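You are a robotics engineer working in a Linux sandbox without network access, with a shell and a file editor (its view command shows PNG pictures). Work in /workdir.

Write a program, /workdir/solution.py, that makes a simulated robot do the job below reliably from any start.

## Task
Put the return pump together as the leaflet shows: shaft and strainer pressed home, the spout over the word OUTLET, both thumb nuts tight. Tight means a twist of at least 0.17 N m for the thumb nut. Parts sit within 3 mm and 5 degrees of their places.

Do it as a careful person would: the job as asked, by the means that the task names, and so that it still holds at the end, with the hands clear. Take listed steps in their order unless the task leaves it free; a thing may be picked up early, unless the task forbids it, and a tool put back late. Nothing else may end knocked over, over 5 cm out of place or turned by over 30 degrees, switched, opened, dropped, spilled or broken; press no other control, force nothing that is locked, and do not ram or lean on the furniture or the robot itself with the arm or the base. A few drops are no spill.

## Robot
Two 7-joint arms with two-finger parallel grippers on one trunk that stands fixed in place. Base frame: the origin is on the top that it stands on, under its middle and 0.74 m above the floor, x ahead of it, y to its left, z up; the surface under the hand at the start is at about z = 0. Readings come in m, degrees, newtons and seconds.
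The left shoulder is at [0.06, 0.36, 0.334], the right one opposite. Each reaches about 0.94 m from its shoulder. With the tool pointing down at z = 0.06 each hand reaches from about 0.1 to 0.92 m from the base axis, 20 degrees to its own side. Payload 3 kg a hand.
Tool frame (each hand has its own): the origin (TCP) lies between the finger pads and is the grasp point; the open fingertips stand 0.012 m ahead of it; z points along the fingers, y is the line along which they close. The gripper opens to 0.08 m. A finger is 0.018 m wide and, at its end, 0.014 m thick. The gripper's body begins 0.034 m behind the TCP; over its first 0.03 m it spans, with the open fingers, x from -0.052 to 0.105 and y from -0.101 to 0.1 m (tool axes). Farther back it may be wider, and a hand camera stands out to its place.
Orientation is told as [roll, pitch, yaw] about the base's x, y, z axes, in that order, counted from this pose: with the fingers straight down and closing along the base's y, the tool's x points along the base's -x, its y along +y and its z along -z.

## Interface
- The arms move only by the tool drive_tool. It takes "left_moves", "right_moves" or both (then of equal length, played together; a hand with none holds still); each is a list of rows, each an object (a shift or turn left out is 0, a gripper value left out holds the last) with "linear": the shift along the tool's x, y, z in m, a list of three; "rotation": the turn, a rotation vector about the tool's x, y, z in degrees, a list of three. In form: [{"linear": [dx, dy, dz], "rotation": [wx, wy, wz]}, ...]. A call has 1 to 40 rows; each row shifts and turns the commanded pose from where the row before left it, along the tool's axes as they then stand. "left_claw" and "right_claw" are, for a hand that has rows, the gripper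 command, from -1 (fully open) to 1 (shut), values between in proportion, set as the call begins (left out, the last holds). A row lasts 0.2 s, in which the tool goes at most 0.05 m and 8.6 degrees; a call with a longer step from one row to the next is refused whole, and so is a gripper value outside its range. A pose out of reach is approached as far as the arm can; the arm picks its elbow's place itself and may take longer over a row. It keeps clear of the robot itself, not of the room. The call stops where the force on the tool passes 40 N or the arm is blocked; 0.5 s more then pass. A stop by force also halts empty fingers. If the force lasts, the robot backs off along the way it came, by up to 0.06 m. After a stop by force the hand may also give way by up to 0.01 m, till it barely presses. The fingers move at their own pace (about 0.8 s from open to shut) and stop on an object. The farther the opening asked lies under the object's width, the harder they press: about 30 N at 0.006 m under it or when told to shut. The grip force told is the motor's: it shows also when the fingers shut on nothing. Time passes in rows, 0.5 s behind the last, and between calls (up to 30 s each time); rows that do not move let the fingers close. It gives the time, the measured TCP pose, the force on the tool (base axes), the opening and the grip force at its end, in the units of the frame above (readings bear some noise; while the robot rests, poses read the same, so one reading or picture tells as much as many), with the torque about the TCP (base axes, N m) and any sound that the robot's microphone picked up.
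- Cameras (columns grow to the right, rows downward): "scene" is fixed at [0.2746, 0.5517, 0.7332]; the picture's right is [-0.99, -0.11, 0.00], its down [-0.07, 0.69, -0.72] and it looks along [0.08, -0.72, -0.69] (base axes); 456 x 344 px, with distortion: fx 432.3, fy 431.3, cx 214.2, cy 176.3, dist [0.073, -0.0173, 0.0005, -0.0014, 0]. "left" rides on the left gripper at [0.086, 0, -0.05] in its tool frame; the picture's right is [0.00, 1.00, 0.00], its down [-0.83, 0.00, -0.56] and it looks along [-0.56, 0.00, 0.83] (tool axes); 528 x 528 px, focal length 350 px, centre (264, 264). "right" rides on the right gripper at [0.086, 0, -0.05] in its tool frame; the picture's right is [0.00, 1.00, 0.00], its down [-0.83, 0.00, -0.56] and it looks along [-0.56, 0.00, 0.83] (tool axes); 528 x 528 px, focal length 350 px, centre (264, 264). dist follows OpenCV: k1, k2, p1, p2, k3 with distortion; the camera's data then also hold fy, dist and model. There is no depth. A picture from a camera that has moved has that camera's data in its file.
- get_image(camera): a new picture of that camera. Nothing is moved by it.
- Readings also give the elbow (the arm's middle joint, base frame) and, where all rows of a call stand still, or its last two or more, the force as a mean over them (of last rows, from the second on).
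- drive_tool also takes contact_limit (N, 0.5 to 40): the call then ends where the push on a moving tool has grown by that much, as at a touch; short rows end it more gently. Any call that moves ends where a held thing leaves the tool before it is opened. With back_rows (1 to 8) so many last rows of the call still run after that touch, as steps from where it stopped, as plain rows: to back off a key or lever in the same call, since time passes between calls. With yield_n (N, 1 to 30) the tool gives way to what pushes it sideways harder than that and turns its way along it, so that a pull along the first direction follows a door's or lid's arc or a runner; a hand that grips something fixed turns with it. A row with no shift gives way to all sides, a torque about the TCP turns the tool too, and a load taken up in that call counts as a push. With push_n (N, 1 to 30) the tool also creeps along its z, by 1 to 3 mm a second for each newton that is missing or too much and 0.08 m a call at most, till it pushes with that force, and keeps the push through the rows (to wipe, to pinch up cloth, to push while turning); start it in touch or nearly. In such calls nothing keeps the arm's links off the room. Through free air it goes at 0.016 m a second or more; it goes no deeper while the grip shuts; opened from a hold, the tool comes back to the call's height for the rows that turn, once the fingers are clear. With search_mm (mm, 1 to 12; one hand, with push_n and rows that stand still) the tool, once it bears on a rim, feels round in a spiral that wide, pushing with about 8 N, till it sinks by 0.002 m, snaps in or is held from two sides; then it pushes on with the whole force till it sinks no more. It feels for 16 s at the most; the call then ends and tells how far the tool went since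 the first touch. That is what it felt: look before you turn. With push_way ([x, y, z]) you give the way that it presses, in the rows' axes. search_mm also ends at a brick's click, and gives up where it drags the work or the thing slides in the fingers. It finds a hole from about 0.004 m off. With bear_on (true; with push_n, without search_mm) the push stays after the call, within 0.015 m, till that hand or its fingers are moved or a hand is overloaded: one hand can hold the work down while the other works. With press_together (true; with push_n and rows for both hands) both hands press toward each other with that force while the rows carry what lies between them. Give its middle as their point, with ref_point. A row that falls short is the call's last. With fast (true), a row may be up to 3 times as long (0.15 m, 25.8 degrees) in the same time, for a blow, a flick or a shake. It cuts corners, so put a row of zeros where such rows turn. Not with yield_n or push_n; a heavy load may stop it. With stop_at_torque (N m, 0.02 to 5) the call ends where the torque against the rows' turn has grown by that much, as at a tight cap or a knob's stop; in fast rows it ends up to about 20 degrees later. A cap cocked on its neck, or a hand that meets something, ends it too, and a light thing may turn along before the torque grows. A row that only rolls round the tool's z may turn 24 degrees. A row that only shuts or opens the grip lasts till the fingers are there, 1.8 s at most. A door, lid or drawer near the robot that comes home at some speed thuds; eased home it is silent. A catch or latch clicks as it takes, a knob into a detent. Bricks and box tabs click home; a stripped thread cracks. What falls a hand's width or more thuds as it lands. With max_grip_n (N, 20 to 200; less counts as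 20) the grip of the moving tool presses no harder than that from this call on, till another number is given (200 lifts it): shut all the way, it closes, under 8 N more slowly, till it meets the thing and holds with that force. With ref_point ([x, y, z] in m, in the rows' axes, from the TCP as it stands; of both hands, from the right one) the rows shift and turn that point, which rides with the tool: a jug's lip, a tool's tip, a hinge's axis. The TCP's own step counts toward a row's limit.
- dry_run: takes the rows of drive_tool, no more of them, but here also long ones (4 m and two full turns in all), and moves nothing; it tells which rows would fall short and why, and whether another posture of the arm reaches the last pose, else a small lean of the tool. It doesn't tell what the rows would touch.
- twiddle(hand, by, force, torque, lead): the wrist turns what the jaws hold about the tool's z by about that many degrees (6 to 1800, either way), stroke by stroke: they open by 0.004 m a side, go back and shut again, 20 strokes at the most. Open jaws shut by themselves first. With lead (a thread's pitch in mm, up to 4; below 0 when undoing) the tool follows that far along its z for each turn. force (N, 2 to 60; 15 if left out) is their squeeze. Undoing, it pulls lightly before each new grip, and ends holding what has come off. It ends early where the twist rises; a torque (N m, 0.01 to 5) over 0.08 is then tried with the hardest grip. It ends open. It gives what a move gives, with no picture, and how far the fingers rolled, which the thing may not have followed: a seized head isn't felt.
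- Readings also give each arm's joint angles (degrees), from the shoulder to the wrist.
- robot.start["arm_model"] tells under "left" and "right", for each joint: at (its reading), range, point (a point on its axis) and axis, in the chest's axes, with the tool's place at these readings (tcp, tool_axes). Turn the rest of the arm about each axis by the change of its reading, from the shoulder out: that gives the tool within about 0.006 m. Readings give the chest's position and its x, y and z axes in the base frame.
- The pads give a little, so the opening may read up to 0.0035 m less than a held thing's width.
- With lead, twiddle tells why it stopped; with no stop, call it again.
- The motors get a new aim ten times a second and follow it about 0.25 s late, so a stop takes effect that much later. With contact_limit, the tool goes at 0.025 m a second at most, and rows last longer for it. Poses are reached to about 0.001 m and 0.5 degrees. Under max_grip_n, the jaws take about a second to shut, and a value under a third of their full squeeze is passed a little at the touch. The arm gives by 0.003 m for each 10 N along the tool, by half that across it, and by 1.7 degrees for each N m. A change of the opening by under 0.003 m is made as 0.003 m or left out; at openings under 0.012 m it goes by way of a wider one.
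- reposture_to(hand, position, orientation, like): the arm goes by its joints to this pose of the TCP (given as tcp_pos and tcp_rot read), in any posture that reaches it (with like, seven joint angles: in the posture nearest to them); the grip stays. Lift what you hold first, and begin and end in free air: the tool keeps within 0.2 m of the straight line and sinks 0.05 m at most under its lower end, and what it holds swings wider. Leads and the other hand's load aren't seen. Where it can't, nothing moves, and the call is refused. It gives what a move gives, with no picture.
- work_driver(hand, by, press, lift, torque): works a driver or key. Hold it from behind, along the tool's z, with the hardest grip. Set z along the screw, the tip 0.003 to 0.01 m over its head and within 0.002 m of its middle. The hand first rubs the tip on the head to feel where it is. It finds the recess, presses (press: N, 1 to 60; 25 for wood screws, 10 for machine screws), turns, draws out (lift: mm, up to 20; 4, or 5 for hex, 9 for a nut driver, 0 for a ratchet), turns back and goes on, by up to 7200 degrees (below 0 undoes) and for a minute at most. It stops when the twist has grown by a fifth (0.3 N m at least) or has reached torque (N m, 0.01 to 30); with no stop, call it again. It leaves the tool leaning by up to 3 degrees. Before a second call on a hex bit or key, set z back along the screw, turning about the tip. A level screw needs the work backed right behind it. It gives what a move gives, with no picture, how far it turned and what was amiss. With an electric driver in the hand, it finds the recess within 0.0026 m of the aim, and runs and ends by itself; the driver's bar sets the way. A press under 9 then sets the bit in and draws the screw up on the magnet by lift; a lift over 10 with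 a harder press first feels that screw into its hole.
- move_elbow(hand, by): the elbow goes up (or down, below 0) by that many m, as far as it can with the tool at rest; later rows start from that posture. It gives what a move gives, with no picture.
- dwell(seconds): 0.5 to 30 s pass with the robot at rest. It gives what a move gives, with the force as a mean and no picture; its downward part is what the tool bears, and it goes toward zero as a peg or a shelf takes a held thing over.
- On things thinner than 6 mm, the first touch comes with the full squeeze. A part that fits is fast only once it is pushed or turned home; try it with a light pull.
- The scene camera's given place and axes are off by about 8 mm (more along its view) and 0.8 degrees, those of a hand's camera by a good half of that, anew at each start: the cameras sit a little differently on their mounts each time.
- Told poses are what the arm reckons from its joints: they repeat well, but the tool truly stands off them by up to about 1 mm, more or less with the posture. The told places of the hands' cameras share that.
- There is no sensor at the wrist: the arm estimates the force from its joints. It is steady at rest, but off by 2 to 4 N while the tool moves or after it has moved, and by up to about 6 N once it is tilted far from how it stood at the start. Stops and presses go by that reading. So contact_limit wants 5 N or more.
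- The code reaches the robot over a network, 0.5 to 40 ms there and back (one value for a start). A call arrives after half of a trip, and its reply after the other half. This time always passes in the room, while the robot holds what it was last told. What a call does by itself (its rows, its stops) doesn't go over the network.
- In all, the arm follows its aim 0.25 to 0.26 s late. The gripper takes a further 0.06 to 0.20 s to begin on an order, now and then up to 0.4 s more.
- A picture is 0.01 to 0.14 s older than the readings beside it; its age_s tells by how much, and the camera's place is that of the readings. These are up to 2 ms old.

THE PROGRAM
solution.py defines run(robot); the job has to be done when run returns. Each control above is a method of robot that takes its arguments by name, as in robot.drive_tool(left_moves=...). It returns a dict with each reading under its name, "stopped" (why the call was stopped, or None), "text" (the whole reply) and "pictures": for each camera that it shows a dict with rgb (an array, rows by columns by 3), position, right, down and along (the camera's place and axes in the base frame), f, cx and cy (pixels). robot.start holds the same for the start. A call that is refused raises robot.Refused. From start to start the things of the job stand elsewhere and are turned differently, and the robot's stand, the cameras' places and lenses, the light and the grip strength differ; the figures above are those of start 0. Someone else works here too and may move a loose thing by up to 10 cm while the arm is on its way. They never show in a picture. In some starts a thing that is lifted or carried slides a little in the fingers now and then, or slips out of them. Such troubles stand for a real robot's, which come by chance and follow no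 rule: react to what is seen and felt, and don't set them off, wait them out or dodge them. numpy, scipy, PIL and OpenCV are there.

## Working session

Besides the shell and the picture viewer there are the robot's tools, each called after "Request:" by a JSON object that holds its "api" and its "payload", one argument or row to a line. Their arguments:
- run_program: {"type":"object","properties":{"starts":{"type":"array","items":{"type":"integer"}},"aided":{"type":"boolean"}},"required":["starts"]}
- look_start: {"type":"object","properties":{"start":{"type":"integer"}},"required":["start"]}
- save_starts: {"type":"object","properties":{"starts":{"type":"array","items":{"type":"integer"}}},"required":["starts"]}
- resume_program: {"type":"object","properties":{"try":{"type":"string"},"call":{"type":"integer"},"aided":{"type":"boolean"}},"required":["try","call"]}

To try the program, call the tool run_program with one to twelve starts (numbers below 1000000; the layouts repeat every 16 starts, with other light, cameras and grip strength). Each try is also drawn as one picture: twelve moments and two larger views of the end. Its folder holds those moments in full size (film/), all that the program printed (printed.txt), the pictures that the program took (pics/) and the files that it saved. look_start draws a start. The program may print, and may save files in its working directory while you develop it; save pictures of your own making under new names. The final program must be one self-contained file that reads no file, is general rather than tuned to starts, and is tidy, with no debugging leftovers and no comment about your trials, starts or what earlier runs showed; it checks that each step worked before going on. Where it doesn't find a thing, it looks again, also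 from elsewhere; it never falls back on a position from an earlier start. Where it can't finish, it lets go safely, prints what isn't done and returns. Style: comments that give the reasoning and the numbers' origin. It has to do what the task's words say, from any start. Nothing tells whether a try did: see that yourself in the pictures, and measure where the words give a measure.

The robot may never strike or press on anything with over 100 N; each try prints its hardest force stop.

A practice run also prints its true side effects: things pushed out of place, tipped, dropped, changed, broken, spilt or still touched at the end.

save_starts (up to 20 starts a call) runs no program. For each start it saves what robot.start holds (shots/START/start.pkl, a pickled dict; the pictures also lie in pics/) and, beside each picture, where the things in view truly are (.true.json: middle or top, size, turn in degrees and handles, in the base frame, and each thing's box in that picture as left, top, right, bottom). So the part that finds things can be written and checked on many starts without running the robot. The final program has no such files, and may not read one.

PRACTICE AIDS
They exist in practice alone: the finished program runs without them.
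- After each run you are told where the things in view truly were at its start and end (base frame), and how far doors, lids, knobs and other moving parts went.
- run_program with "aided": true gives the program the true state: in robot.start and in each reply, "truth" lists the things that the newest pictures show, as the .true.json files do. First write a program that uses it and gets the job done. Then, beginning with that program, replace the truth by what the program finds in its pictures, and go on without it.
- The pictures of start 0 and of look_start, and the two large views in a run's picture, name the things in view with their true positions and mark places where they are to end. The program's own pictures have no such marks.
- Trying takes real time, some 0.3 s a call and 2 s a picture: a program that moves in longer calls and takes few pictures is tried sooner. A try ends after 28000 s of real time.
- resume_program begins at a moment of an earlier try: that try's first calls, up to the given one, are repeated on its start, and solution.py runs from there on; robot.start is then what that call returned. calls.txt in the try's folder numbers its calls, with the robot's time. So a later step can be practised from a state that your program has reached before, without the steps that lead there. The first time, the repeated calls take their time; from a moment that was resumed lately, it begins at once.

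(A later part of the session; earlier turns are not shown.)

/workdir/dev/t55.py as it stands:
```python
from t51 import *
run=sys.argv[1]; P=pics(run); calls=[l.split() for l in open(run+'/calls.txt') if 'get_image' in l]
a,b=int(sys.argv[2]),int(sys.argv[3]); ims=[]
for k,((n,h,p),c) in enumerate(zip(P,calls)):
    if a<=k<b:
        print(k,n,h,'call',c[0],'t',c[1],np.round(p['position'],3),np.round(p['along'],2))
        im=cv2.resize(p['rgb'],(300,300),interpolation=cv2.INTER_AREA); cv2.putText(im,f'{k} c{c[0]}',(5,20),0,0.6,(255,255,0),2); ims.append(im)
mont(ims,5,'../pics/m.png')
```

Request:
{"api": "run_program", "payload": {
  "starts": [328,329,330,331,332,333,334,335,336,337,338,339],
  "aided": false
}}

```text
start 328: the program ran to its end; ended at 1714 s after 1103 calls; force stops 0; side effects: none; picture: runs/081_start328/film.png
truly, at the start (base frame, m): impeller middle [0.072, 0.196, 0.033], turned -87.0 degrees; orange seal ring middle [0.184, 0.201, 0.021], turned -75.0 degrees; blue pump cover middle [0.342, -0.436, 0.021], turned -163.0 degrees; thumb nut middle [0.158, -0.215, 0.013], turned 54.0 degrees; thumb nut middle [0.355, -0.187, 0.013], turned 105.0 degrees; intake strainer middle [0.338, -0.129, 0.018], turned -6.0 degrees; leaflet middle [0.553, -0.038, 0.133], turned -70.0 degrees
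truly, at the end (base frame, m): blue pump cover middle [0.274, -0.02, 0.109], turned -90.0 degrees; thumb nut middle [0.29, -0.066, 0.111], turned 160.0 degrees; thumb nut middle [0.29, 0.026, 0.111], turned 67.0 degrees; intake strainer middle [0.29, -0.02, 0.138], turned -44.0 degrees; leaflet middle [0.553, -0.038, 0.133], turned -70.0 degrees; pump parts holder middle [0.175, 0.234, 0.014], turned -75.0 degrees
impeller: the fingers did not get hold of it
impeller: the right arm did not arrive: None
impeller: the right hand did not arrive: stopped in row 7 (right hand): the held thing left the tool; the commanded pose is now the measured one
impeller: the right arm did not arrive: None
second thumb nut: the left hand did not arrive: stopped in row 1 (left hand): the held thing left the tool; the commanded pose is now the measured one
The pump is assembled.

start 329: the program ran to its end; ended at 1576 s after 1065 calls; force stops 0; side effects: none; picture: runs/081_start329/film.png
truly, at the start (base frame, m): impeller middle [0.118, -0.134, 0.033], turned 90.0 degrees; orange seal ring middle [0.166, 0.077, 0.021], turned -77.0 degrees; blue pump cover middle [0.287, -0.634, 0.021], turned -84.0 degrees; thumb nut middle [0.423, -0.126, 0.013], turned -90.0 degrees; thumb nut middle [0.24, -0.372, 0.013], turned -4.0 degrees; intake strainer middle [0.372, -0.494, 0.018], turned 12.0 degrees; leaflet middle [0.653, -0.169, 0.133], turned -100.0 degrees
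truly, at the end (base frame, m): impeller middle [0.29, -0.22, 0.074], turned 162.0 degrees; blue pump cover middle [0.275, -0.22, 0.109], turned -90.0 degrees; ceramic shaft middle [0.29, -0.22, 0.071], turned -52.0 degrees; thumb nut middle [0.29, -0.174, 0.111], turned 38.0 degrees; thumb nut middle [0.29, -0.266, 0.111], turned -152.0 degrees; intake strainer middle [0.291, -0.22, 0.138], turned -165.0 degrees; leaflet middle [0.653, -0.169, 0.133], turned -100.0 degrees; pump parts holder middle [0.157, 0.111, 0.014], turned -77.0 degrees
The pump is assembled.

start 330: the program ran to its end; ended at 1308 s after 884 calls; force stops 0; side effects: none; picture: runs/081_start330/film.png
truly, at the start (base frame, m): orange seal ring middle [0.268, 0.167, 0.021], turned -70.0 degrees; blue pump cover middle [0.362, -0.246, 0.021], turned 170.0 degrees; thumb nut middle [0.235, -0.33, 0.013], turned 140.0 degrees; thumb nut middle [0.256, -0.389, 0.013], turned -138.0 degrees; intake strainer middle [0.237, -0.255, 0.018], turned 132.0 degrees; leaflet middle [0.563, 0.057, 0.133], turned -81.0 degrees
truly, at the end (base frame, m): blue pump cover middle [0.274, -0.019, 0.109], turned -90.0 degrees; thumb nut middle [0.29, 0.026, 0.111], turned 41.0 degrees; thumb nut middle [0.29, -0.066, 0.111], turned -44.0 degrees; intake strainer middle [0.29, -0.019, 0.138], turned -45.0 degrees; leaflet middle [0.563, 0.057, 0.133], turned -81.0 degrees; pump parts holder middle [0.256, 0.198, 0.014], turned -69.0 degrees
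The pump is assembled.

start 331: the program ran to its end; ended at 1536 s after 999 calls; force stops 0; side effects: none; picture: runs/081_start331/film.png
truly, at the start (base frame, m): impeller middle [0.468, -0.223, 0.033], turned -6.0 degrees; orange seal ring middle [0.246, 0.218, 0.021], turned -79.0 degrees; blue pump cover middle [0.063, -0.153, 0.021], turned 85.0 degrees; ceramic shaft middle [0.228, 0.309, 0.051], turned -79.0 degrees; thumb nut middle [0.265, -0.286, 0.013], turned -90.0 degrees; intake strainer middle [0.23, -0.519, 0.018], turned 178.0 degrees; leaflet middle [0.642, -0.2, 0.133], turned -94.0 degrees
truly, at the end (base frame, m): impeller middle [0.29, -0.12, 0.074], turned -4.0 degrees; blue pump cover middle [0.275, -0.119, 0.109], turned -90.0 degrees; ceramic shaft middle [0.29, -0.12, 0.071], turned -44.0 degrees; thumb nut middle [0.29, -0.074, 0.111], turned 39.0 degrees; thumb nut middle [0.29, -0.166, 0.111], turned -159.0 degrees; intake strainer middle [0.291, -0.119, 0.138], turned -39.0 degrees; leaflet middle [0.642, -0.2, 0.133], turned -94.0 degrees; pump parts holder middle [0.239, 0.252, 0.014], turned -79.0 degrees
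impeller: the left hand did not arrive: stopped in row 5 (left hand): the held thing left the tool; the commanded pose is now the measured one
seal ring: the right hand did not arrive: stopped in row 4 (right hand): the held thing left the tool; the commanded pose is now the measured one
seal ring: the right hand did not arrive: stopped in row 8 (right hand): the held thing left the tool; the commanded pose is now the measured one
The pump is assembled.

start 332: the program ran to its end; ended at 3772 s after 2284 calls; force stops 0; side effects: none; picture: runs/081_start332/film.png
truly, at the start (base frame, m): impeller middle [0.121, 0.223, 0.033], turned 70.0 degrees; orange seal ring middle [0.256, 0.188, 0.021], turned -124.0 degrees; blue pump cover middle [0.236, -0.506, 0.021], turned -141.0 degrees; ceramic shaft middle [0.308, 0.265, 0.051], turned -124.0 degrees; thumb nut middle [0.176, 0.056, 0.013], turned 164.0 degrees; intake strainer middle [0.125, -0.114, 0.018], turned -16.0 degrees; leaflet middle [0.557, 0.056, 0.133], turned -111.0 degrees; pump parts holder middle [0.275, 0.217, 0.014], turned -124.0 degrees
truly, at the end (base frame, m): blue pump cover middle [0.274, -0.02, 0.109], turned -90.0 degrees; thumb nut middle [0.29, 0.026, 0.111], turned 48.0 degrees; thumb nut middle [0.29, -0.066, 0.111], turned -148.0 degrees; intake strainer middle [0.147, -0.314, 0.017], turned 39.0 degrees
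impeller: it does not show on its seat
strainer: the left hand did not arrive: stopped in row 7 (left hand): the held thing left the tool; the commanded pose is now the measured one
strainer: no grip on it is in reach
strainer: no grip on it is in reach
strainer: no grip on it is in reach
strainer: no grip on it is in reach
strainer: no grip on it is in reach
strainer: no grip on it is in reach
strainer: no grip on it is in reach
strainer: no grip on it is in reach
strainer: no grip on it is in reach
strainer: no grip on it is in reach
Stopped: the strainer could not be fitted
Not done: strainer not fitted

start 333: the program ran to its end; ended at 1506 s after 993 calls; force stops 0; side effects: none; picture: runs/081_start333/film.png
truly, at the start (base frame, m): impeller middle [0.258, 0.355, 0.033], turned 124.0 degrees; orange seal ring middle [0.184, 0.492, 0.021], turned -129.0 degrees; blue pump cover middle [0.251, -0.29, 0.021], turned -99.0 degrees; ceramic shaft middle [0.242, 0.565, 0.051], turned -129.0 degrees; thumb nut middle [0.415, 0.064, 0.013], turned 104.0 degrees; intake strainer middle [0.375, -0.112, 0.018], turned 34.0 degrees; leaflet middle [0.591, 0.268, 0.133], turned -97.0 degrees
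truly, at the end (base frame, m): orange seal ring middle [0.291, 0.181, 0.086], turned -147.0 degrees; blue pump cover middle [0.275, 0.181, 0.109], turned -90.0 degrees; thumb nut middle [0.29, 0.134, 0.111], turned -153.0 degrees; thumb nut middle [0.29, 0.226, 0.111], turned 151.0 degrees; intake strainer middle [0.291, 0.181, 0.138], turned -30.0 degrees; leaflet middle [0.591, 0.268, 0.133], turned -97.0 degrees; pump parts holder middle [0.205, 0.52, 0.014], turned -129.0 degrees
impeller: it does not show on its seat
first thumb nut: the left hand did not arrive: stopped in row 6 (left hand): the held thing left the tool; the commanded pose is now the measured one
The pump is assembled.

start 334: the program ran to its end; ended at 1304 s after 911 calls; force stops 0; side effects: none; picture: runs/081_start334/film.png
truly, at the start (base frame, m): impeller middle [0.215, -0.104, 0.033], turned -82.0 degrees; orange seal ring middle [0.216, 0.179, 0.021], turned -57.0 degrees; blue pump cover middle [0.394, -0.188, 0.021], turned 44.0 degrees; ceramic shaft middle [0.166, 0.257, 0.051], turned -57.0 degrees; thumb nut middle [0.397, -0.052, 0.013], turned -42.0 degrees; thumb nut middle [0.131, -0.233, 0.013], turned -83.0 degrees; intake strainer middle [0.266, -0.349, 0.018], turned -121.0 degrees; leaflet middle [0.608, -0.14, 0.133], turned -92.0 degrees
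truly, at the end (base frame, m): orange seal ring middle [0.29, -0.021, 0.086], turned 0.0 degrees; blue pump cover middle [0.274, -0.02, 0.109], turned -90.0 degrees; thumb nut middle [0.29, 0.026, 0.111], turned 56.0 degrees; thumb nut middle [0.29, -0.066, 0.111], turned -132.0 degrees; intake strainer middle [0.29, -0.02, 0.138], turned -18.0 degrees; pump parts holder middle [0.197, 0.208, 0.014], turned -57.0 degrees; leaflet middle [0.608, -0.14, 0.133], turned -92.0 degrees
cover: the fingers did not get hold of it
The pump is assembled.

start 335: the program ran to its end; ended at 1225 s after 819 calls; force stops 1, the hardest at 40 N; side effects: none; picture: runs/081_start335/film.png
truly, at the start (base frame, m): impeller middle [0.108, 0.229, 0.033], turned 89.0 degrees; orange seal ring middle [0.33, 0.409, 0.021], turned -111.0 degrees; blue pump cover middle [0.408, 0.198, 0.021], turned -141.0 degrees; thumb nut middle [0.25, -0.091, 0.013], turned 24.0 degrees; thumb nut middle [0.142, 0.134, 0.013], turned 65.0 degrees; intake strainer middle [0.371, -0.389, 0.018], turned 16.0 degrees; leaflet middle [0.65, 0.1, 0.133], turned -101.0 degrees; pump parts holder middle [0.343, 0.442, 0.014], turned -111.0 degrees
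truly, at the end (base frame, m): orange seal ring middle [0.29, 0.081, 0.086], turned -151.0 degrees; blue pump cover middle [0.275, 0.08, 0.109], turned -90.0 degrees; thumb nut middle [0.29, 0.034, 0.111], turned -141.0 degrees; thumb nut middle [0.29, 0.126, 0.111], turned 103.0 degrees; intake strainer middle [0.291, 0.08, 0.138], turned -30.0 degrees; leaflet middle [0.65, 0.1, 0.133], turned -101.0 degrees; pump parts holder middle [0.342, 0.442, 0.014], turned -111.0 degrees
The pump is assembled.

start 336: the program ran to its end; ended at 1376 s after 923 calls; force stops 0; side effects: none; picture: runs/081_start336/film.png
truly, at the start (base frame, m): impeller middle [0.296, 0.044, 0.033], turned -42.0 degrees; orange seal ring middle [0.145, 0.077, 0.021], turned -74.0 degrees; blue pump cover middle [0.142, -0.193, 0.021], turned 61.0 degrees; thumb nut middle [0.285, -0.353, 0.013], turned 62.0 degrees; thumb nut middle [0.237, -0.427, 0.013], turned 158.0 degrees; intake strainer middle [0.447, -0.345, 0.018], turned 138.0 degrees; leaflet middle [0.577, -0.037, 0.133], turned -106.0 degrees
truly, at the end (base frame, m): impeller middle [0.29, -0.121, 0.073], turned -79.0 degrees; blue pump cover middle [0.275, -0.119, 0.109], turned -90.0 degrees; ceramic shaft middle [0.29, -0.12, 0.071], turned 11.0 degrees; thumb nut middle [0.29, -0.074, 0.111], turned 102.0 degrees; thumb nut middle [0.29, -0.166, 0.111], turned -140.0 degrees; intake strainer middle [0.291, -0.119, 0.138], turned 21.0 degrees; leaflet middle [0.577, -0.037, 0.133], turned -106.0 degrees; pump parts holder middle [0.135, 0.11, 0.014], turned -74.0 degrees
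impeller: it does not show on its seat
cover: the fingers did not get hold of it
The pump is assembled.

start 337: the program ran to its end; ended at 1375 s after 925 calls; force stops 0; side effects: none; picture: runs/081_start337/film.png
truly, at the start (base frame, m): impeller middle [0.459, 0.158, 0.033], turned 159.0 degrees; orange seal ring middle [0.12, 0.164, 0.021], turned -106.0 degrees; blue pump cover middle [0.392, -0.161, 0.021], turned 116.0 degrees; ceramic shaft middle [0.146, 0.254, 0.051], turned -106.0 degrees; thumb nut middle [0.248, -0.341, 0.013], turned 43.0 degrees; thumb nut middle [0.398, -0.494, 0.013], turned -46.0 degrees; intake strainer middle [0.224, -0.225, 0.018], turned 157.0 degrees; leaflet middle [0.578, -0.157, 0.133], turned -91.0 degrees
truly, at the end (base frame, m): blue pump cover middle [0.274, -0.02, 0.109], turned -90.0 degrees; thumb nut middle [0.29, -0.066, 0.111], turned -171.0 degrees; thumb nut middle [0.29, 0.026, 0.111], turned 65.0 degrees; intake strainer middle [0.29, -0.02, 0.138], turned -45.0 degrees; leaflet middle [0.578, -0.157, 0.133], turned -91.0 degrees; pump parts holder middle [0.13, 0.198, 0.014], turned -106.0 degrees
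seal ring: the right hand did not arrive: stopped in row 8 (right hand): the held thing left the tool; the commanded pose is now the measured one
The pump is assembled.

start 338: the program ran to its end; ended at 1311 s after 882 calls; force stops 0; side effects: none; picture: runs/081_start338/film.png
truly, at the start (base frame, m): impeller middle [0.207, 0.318, 0.033], turned 159.0 degrees; orange seal ring middle [0.353, 0.368, 0.021], turned -109.0 degrees; blue pump cover middle [0.215, -0.24, 0.021], turned 131.0 degrees; ceramic shaft middle [0.384, 0.456, 0.051], turned -109.0 degrees; thumb nut middle [0.24, -0.003, 0.013], turned 83.0 degrees; intake strainer middle [0.373, -0.022, 0.018], turned 35.0 degrees; leaflet middle [0.62, 0.069, 0.133], turned -95.0 degrees; pump parts holder middle [0.365, 0.401, 0.014], turned -109.0 degrees
truly, at the end (base frame, m): blue pump cover middle [0.274, 0.18, 0.109], turned -90.0 degrees; thumb nut middle [0.29, 0.134, 0.111], turned -132.0 degrees; thumb nut middle [0.29, 0.226, 0.111], turned -158.0 degrees; intake strainer middle [0.291, 0.181, 0.138], turned 107.0 degrees; pump parts holder middle [0.364, 0.401, 0.014], turned -109.0 degrees; leaflet middle [0.62, 0.069, 0.133], turned -95.0 degrees
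first thumb nut: the right hand did not arrive: stopped in row 9 (right hand): the held thing left the tool; the commanded pose is now the measured one
The pump is assembled.

start 339: the program ran to its end; ended at 1394 s after 938 calls; force stops 0; side effects: none; picture: runs/081_start339/film.png
truly, at the start (base frame, m): impeller middle [0.294, 0.348, 0.033], turned -131.0 degrees; orange seal ring middle [0.153, 0.472, 0.021], turned -116.0 degrees; blue pump cover middle [0.294, -0.034, 0.021], turned 11.0 degrees; thumb nut middle [0.27, -0.142, 0.013], turned 19.0 degrees; intake strainer middle [0.191, -0.249, 0.018], turned 74.0 degrees
truly, at the end (base frame, m): blue pump cover middle [0.307, 0.18, 0.109], turned 90.0 degrees; thumb nut middle [0.29, 0.134, 0.111], turned -130.0 degrees; thumb nut middle [0.29, 0.226, 0.111], turned 74.0 degrees; intake strainer middle [0.291, 0.18, 0.138], turned -29.0 degrees; leaflet middle [0.512, 0.311, 0.133], turned -85.0 degrees; pump parts holder middle [0.168, 0.503, 0.014], turned -116.0 degrees
impeller: it does not show on its seat
The pump is assembled.
```

```bash
cd /workdir/dev; python3 t55.py ../runs/081_start339 0 20 | head -0; python3 t55.py ../runs/081_start339 0 20 > /dev/null; cat ../runs/081_start339/printed.txt
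```

```text
impeller: it does not show on its seat
The pump is assembled.Exception ignored on flushing sys.stdout:
BrokenPipeError: [Errno 32] Broken pipe
```

View /workdir/pics/m.png

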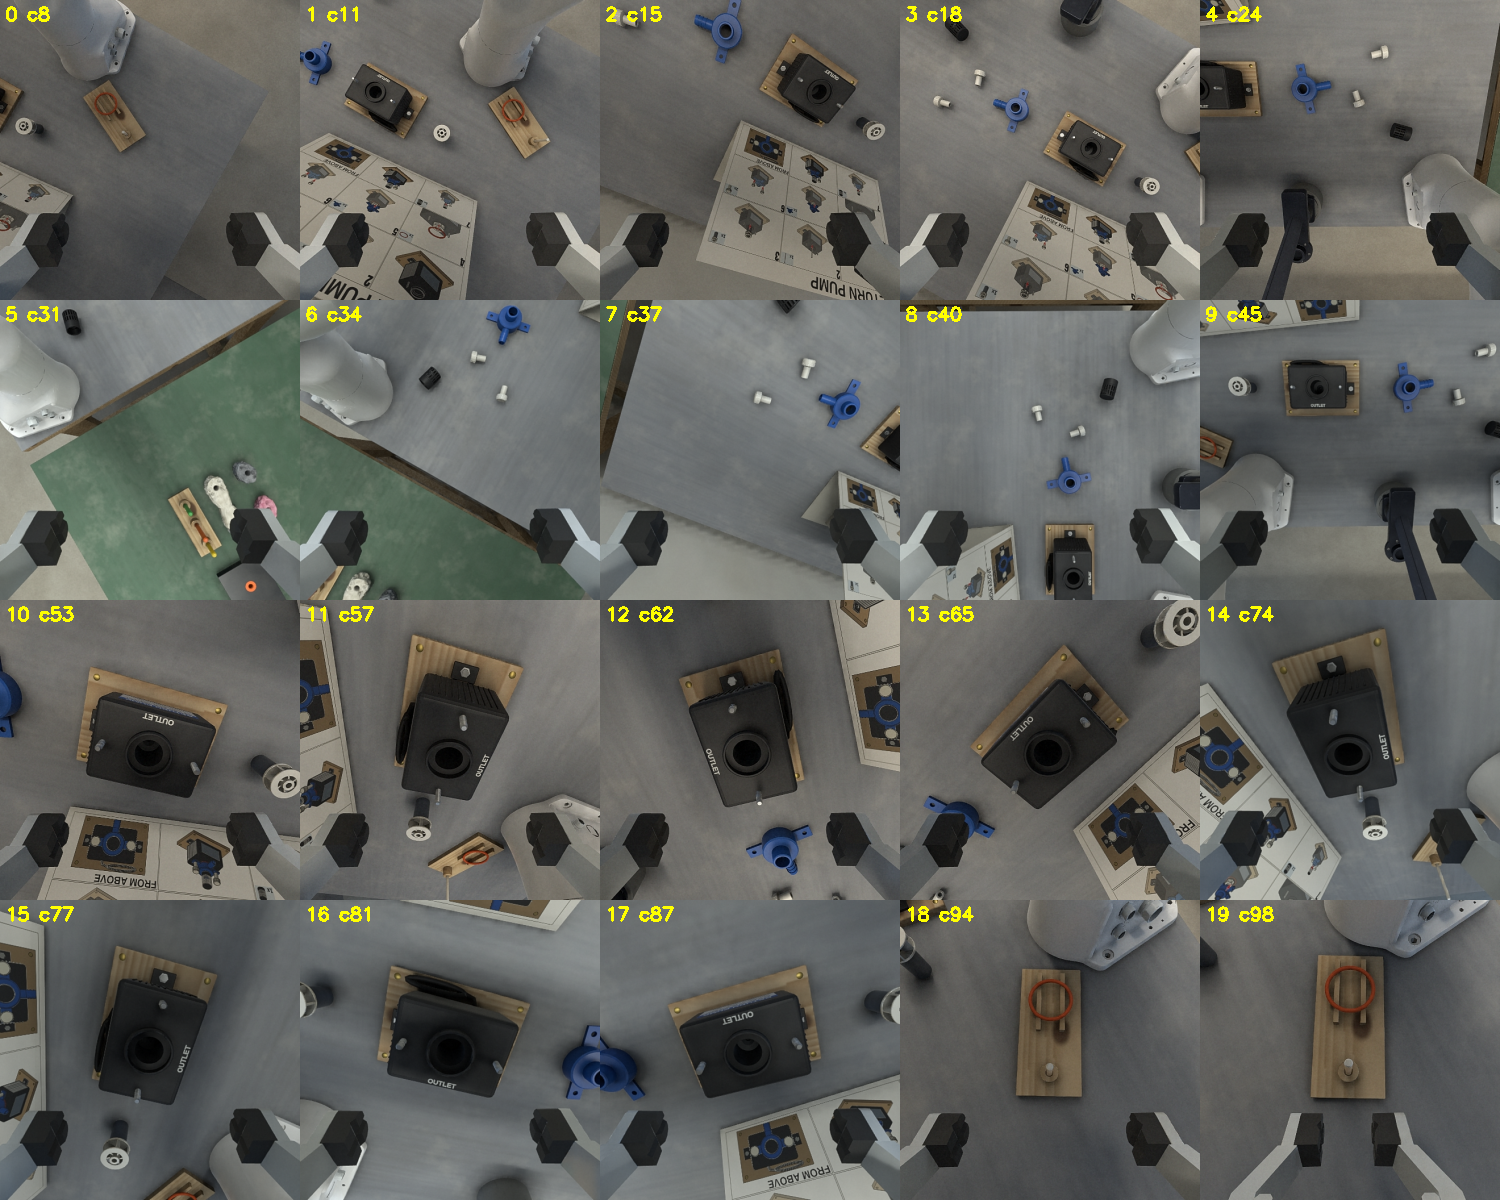

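View /workdir/runs/081_start339/film.png

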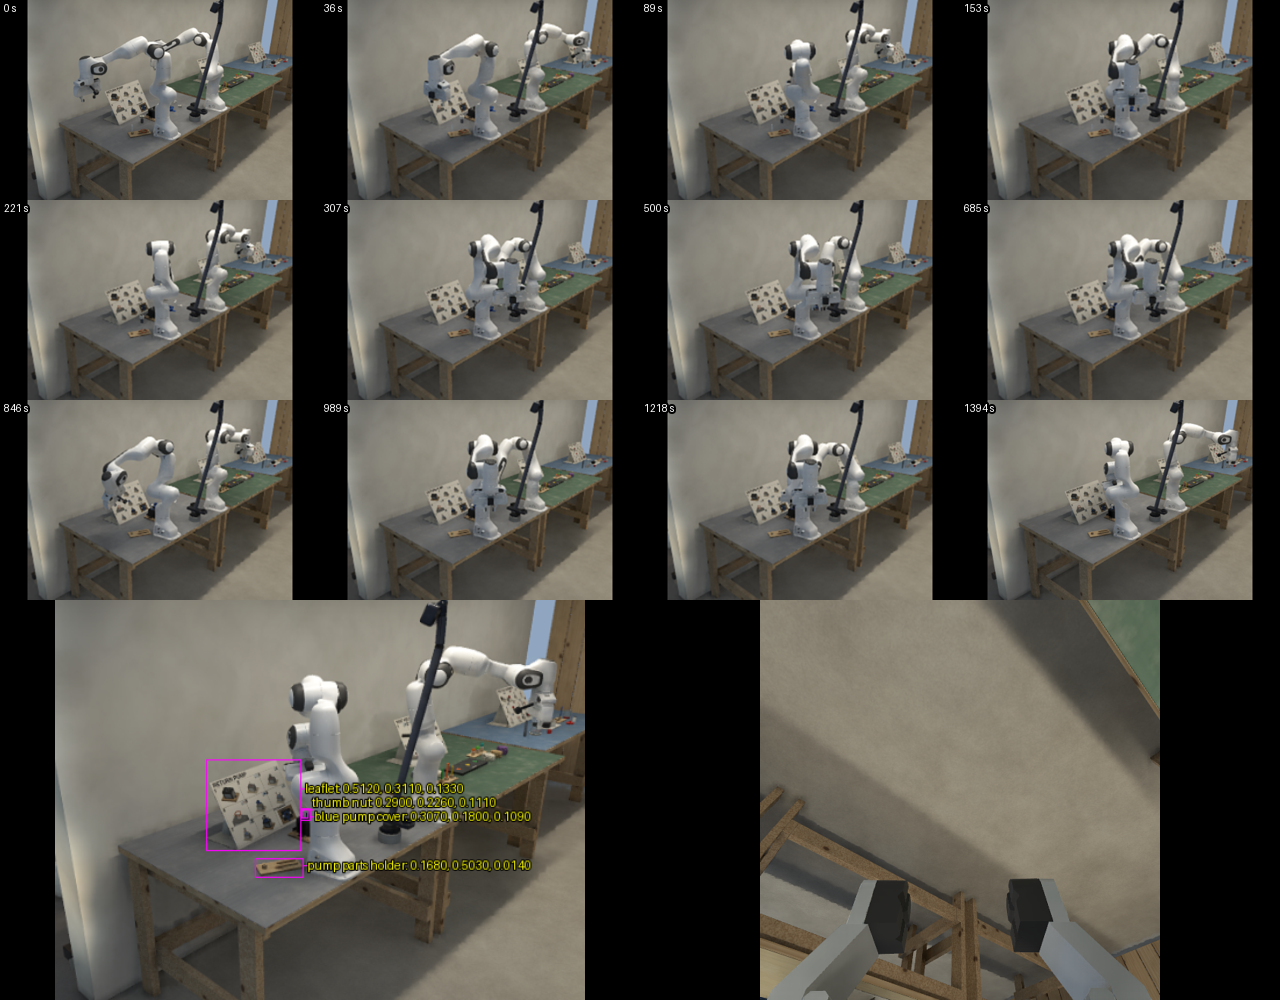

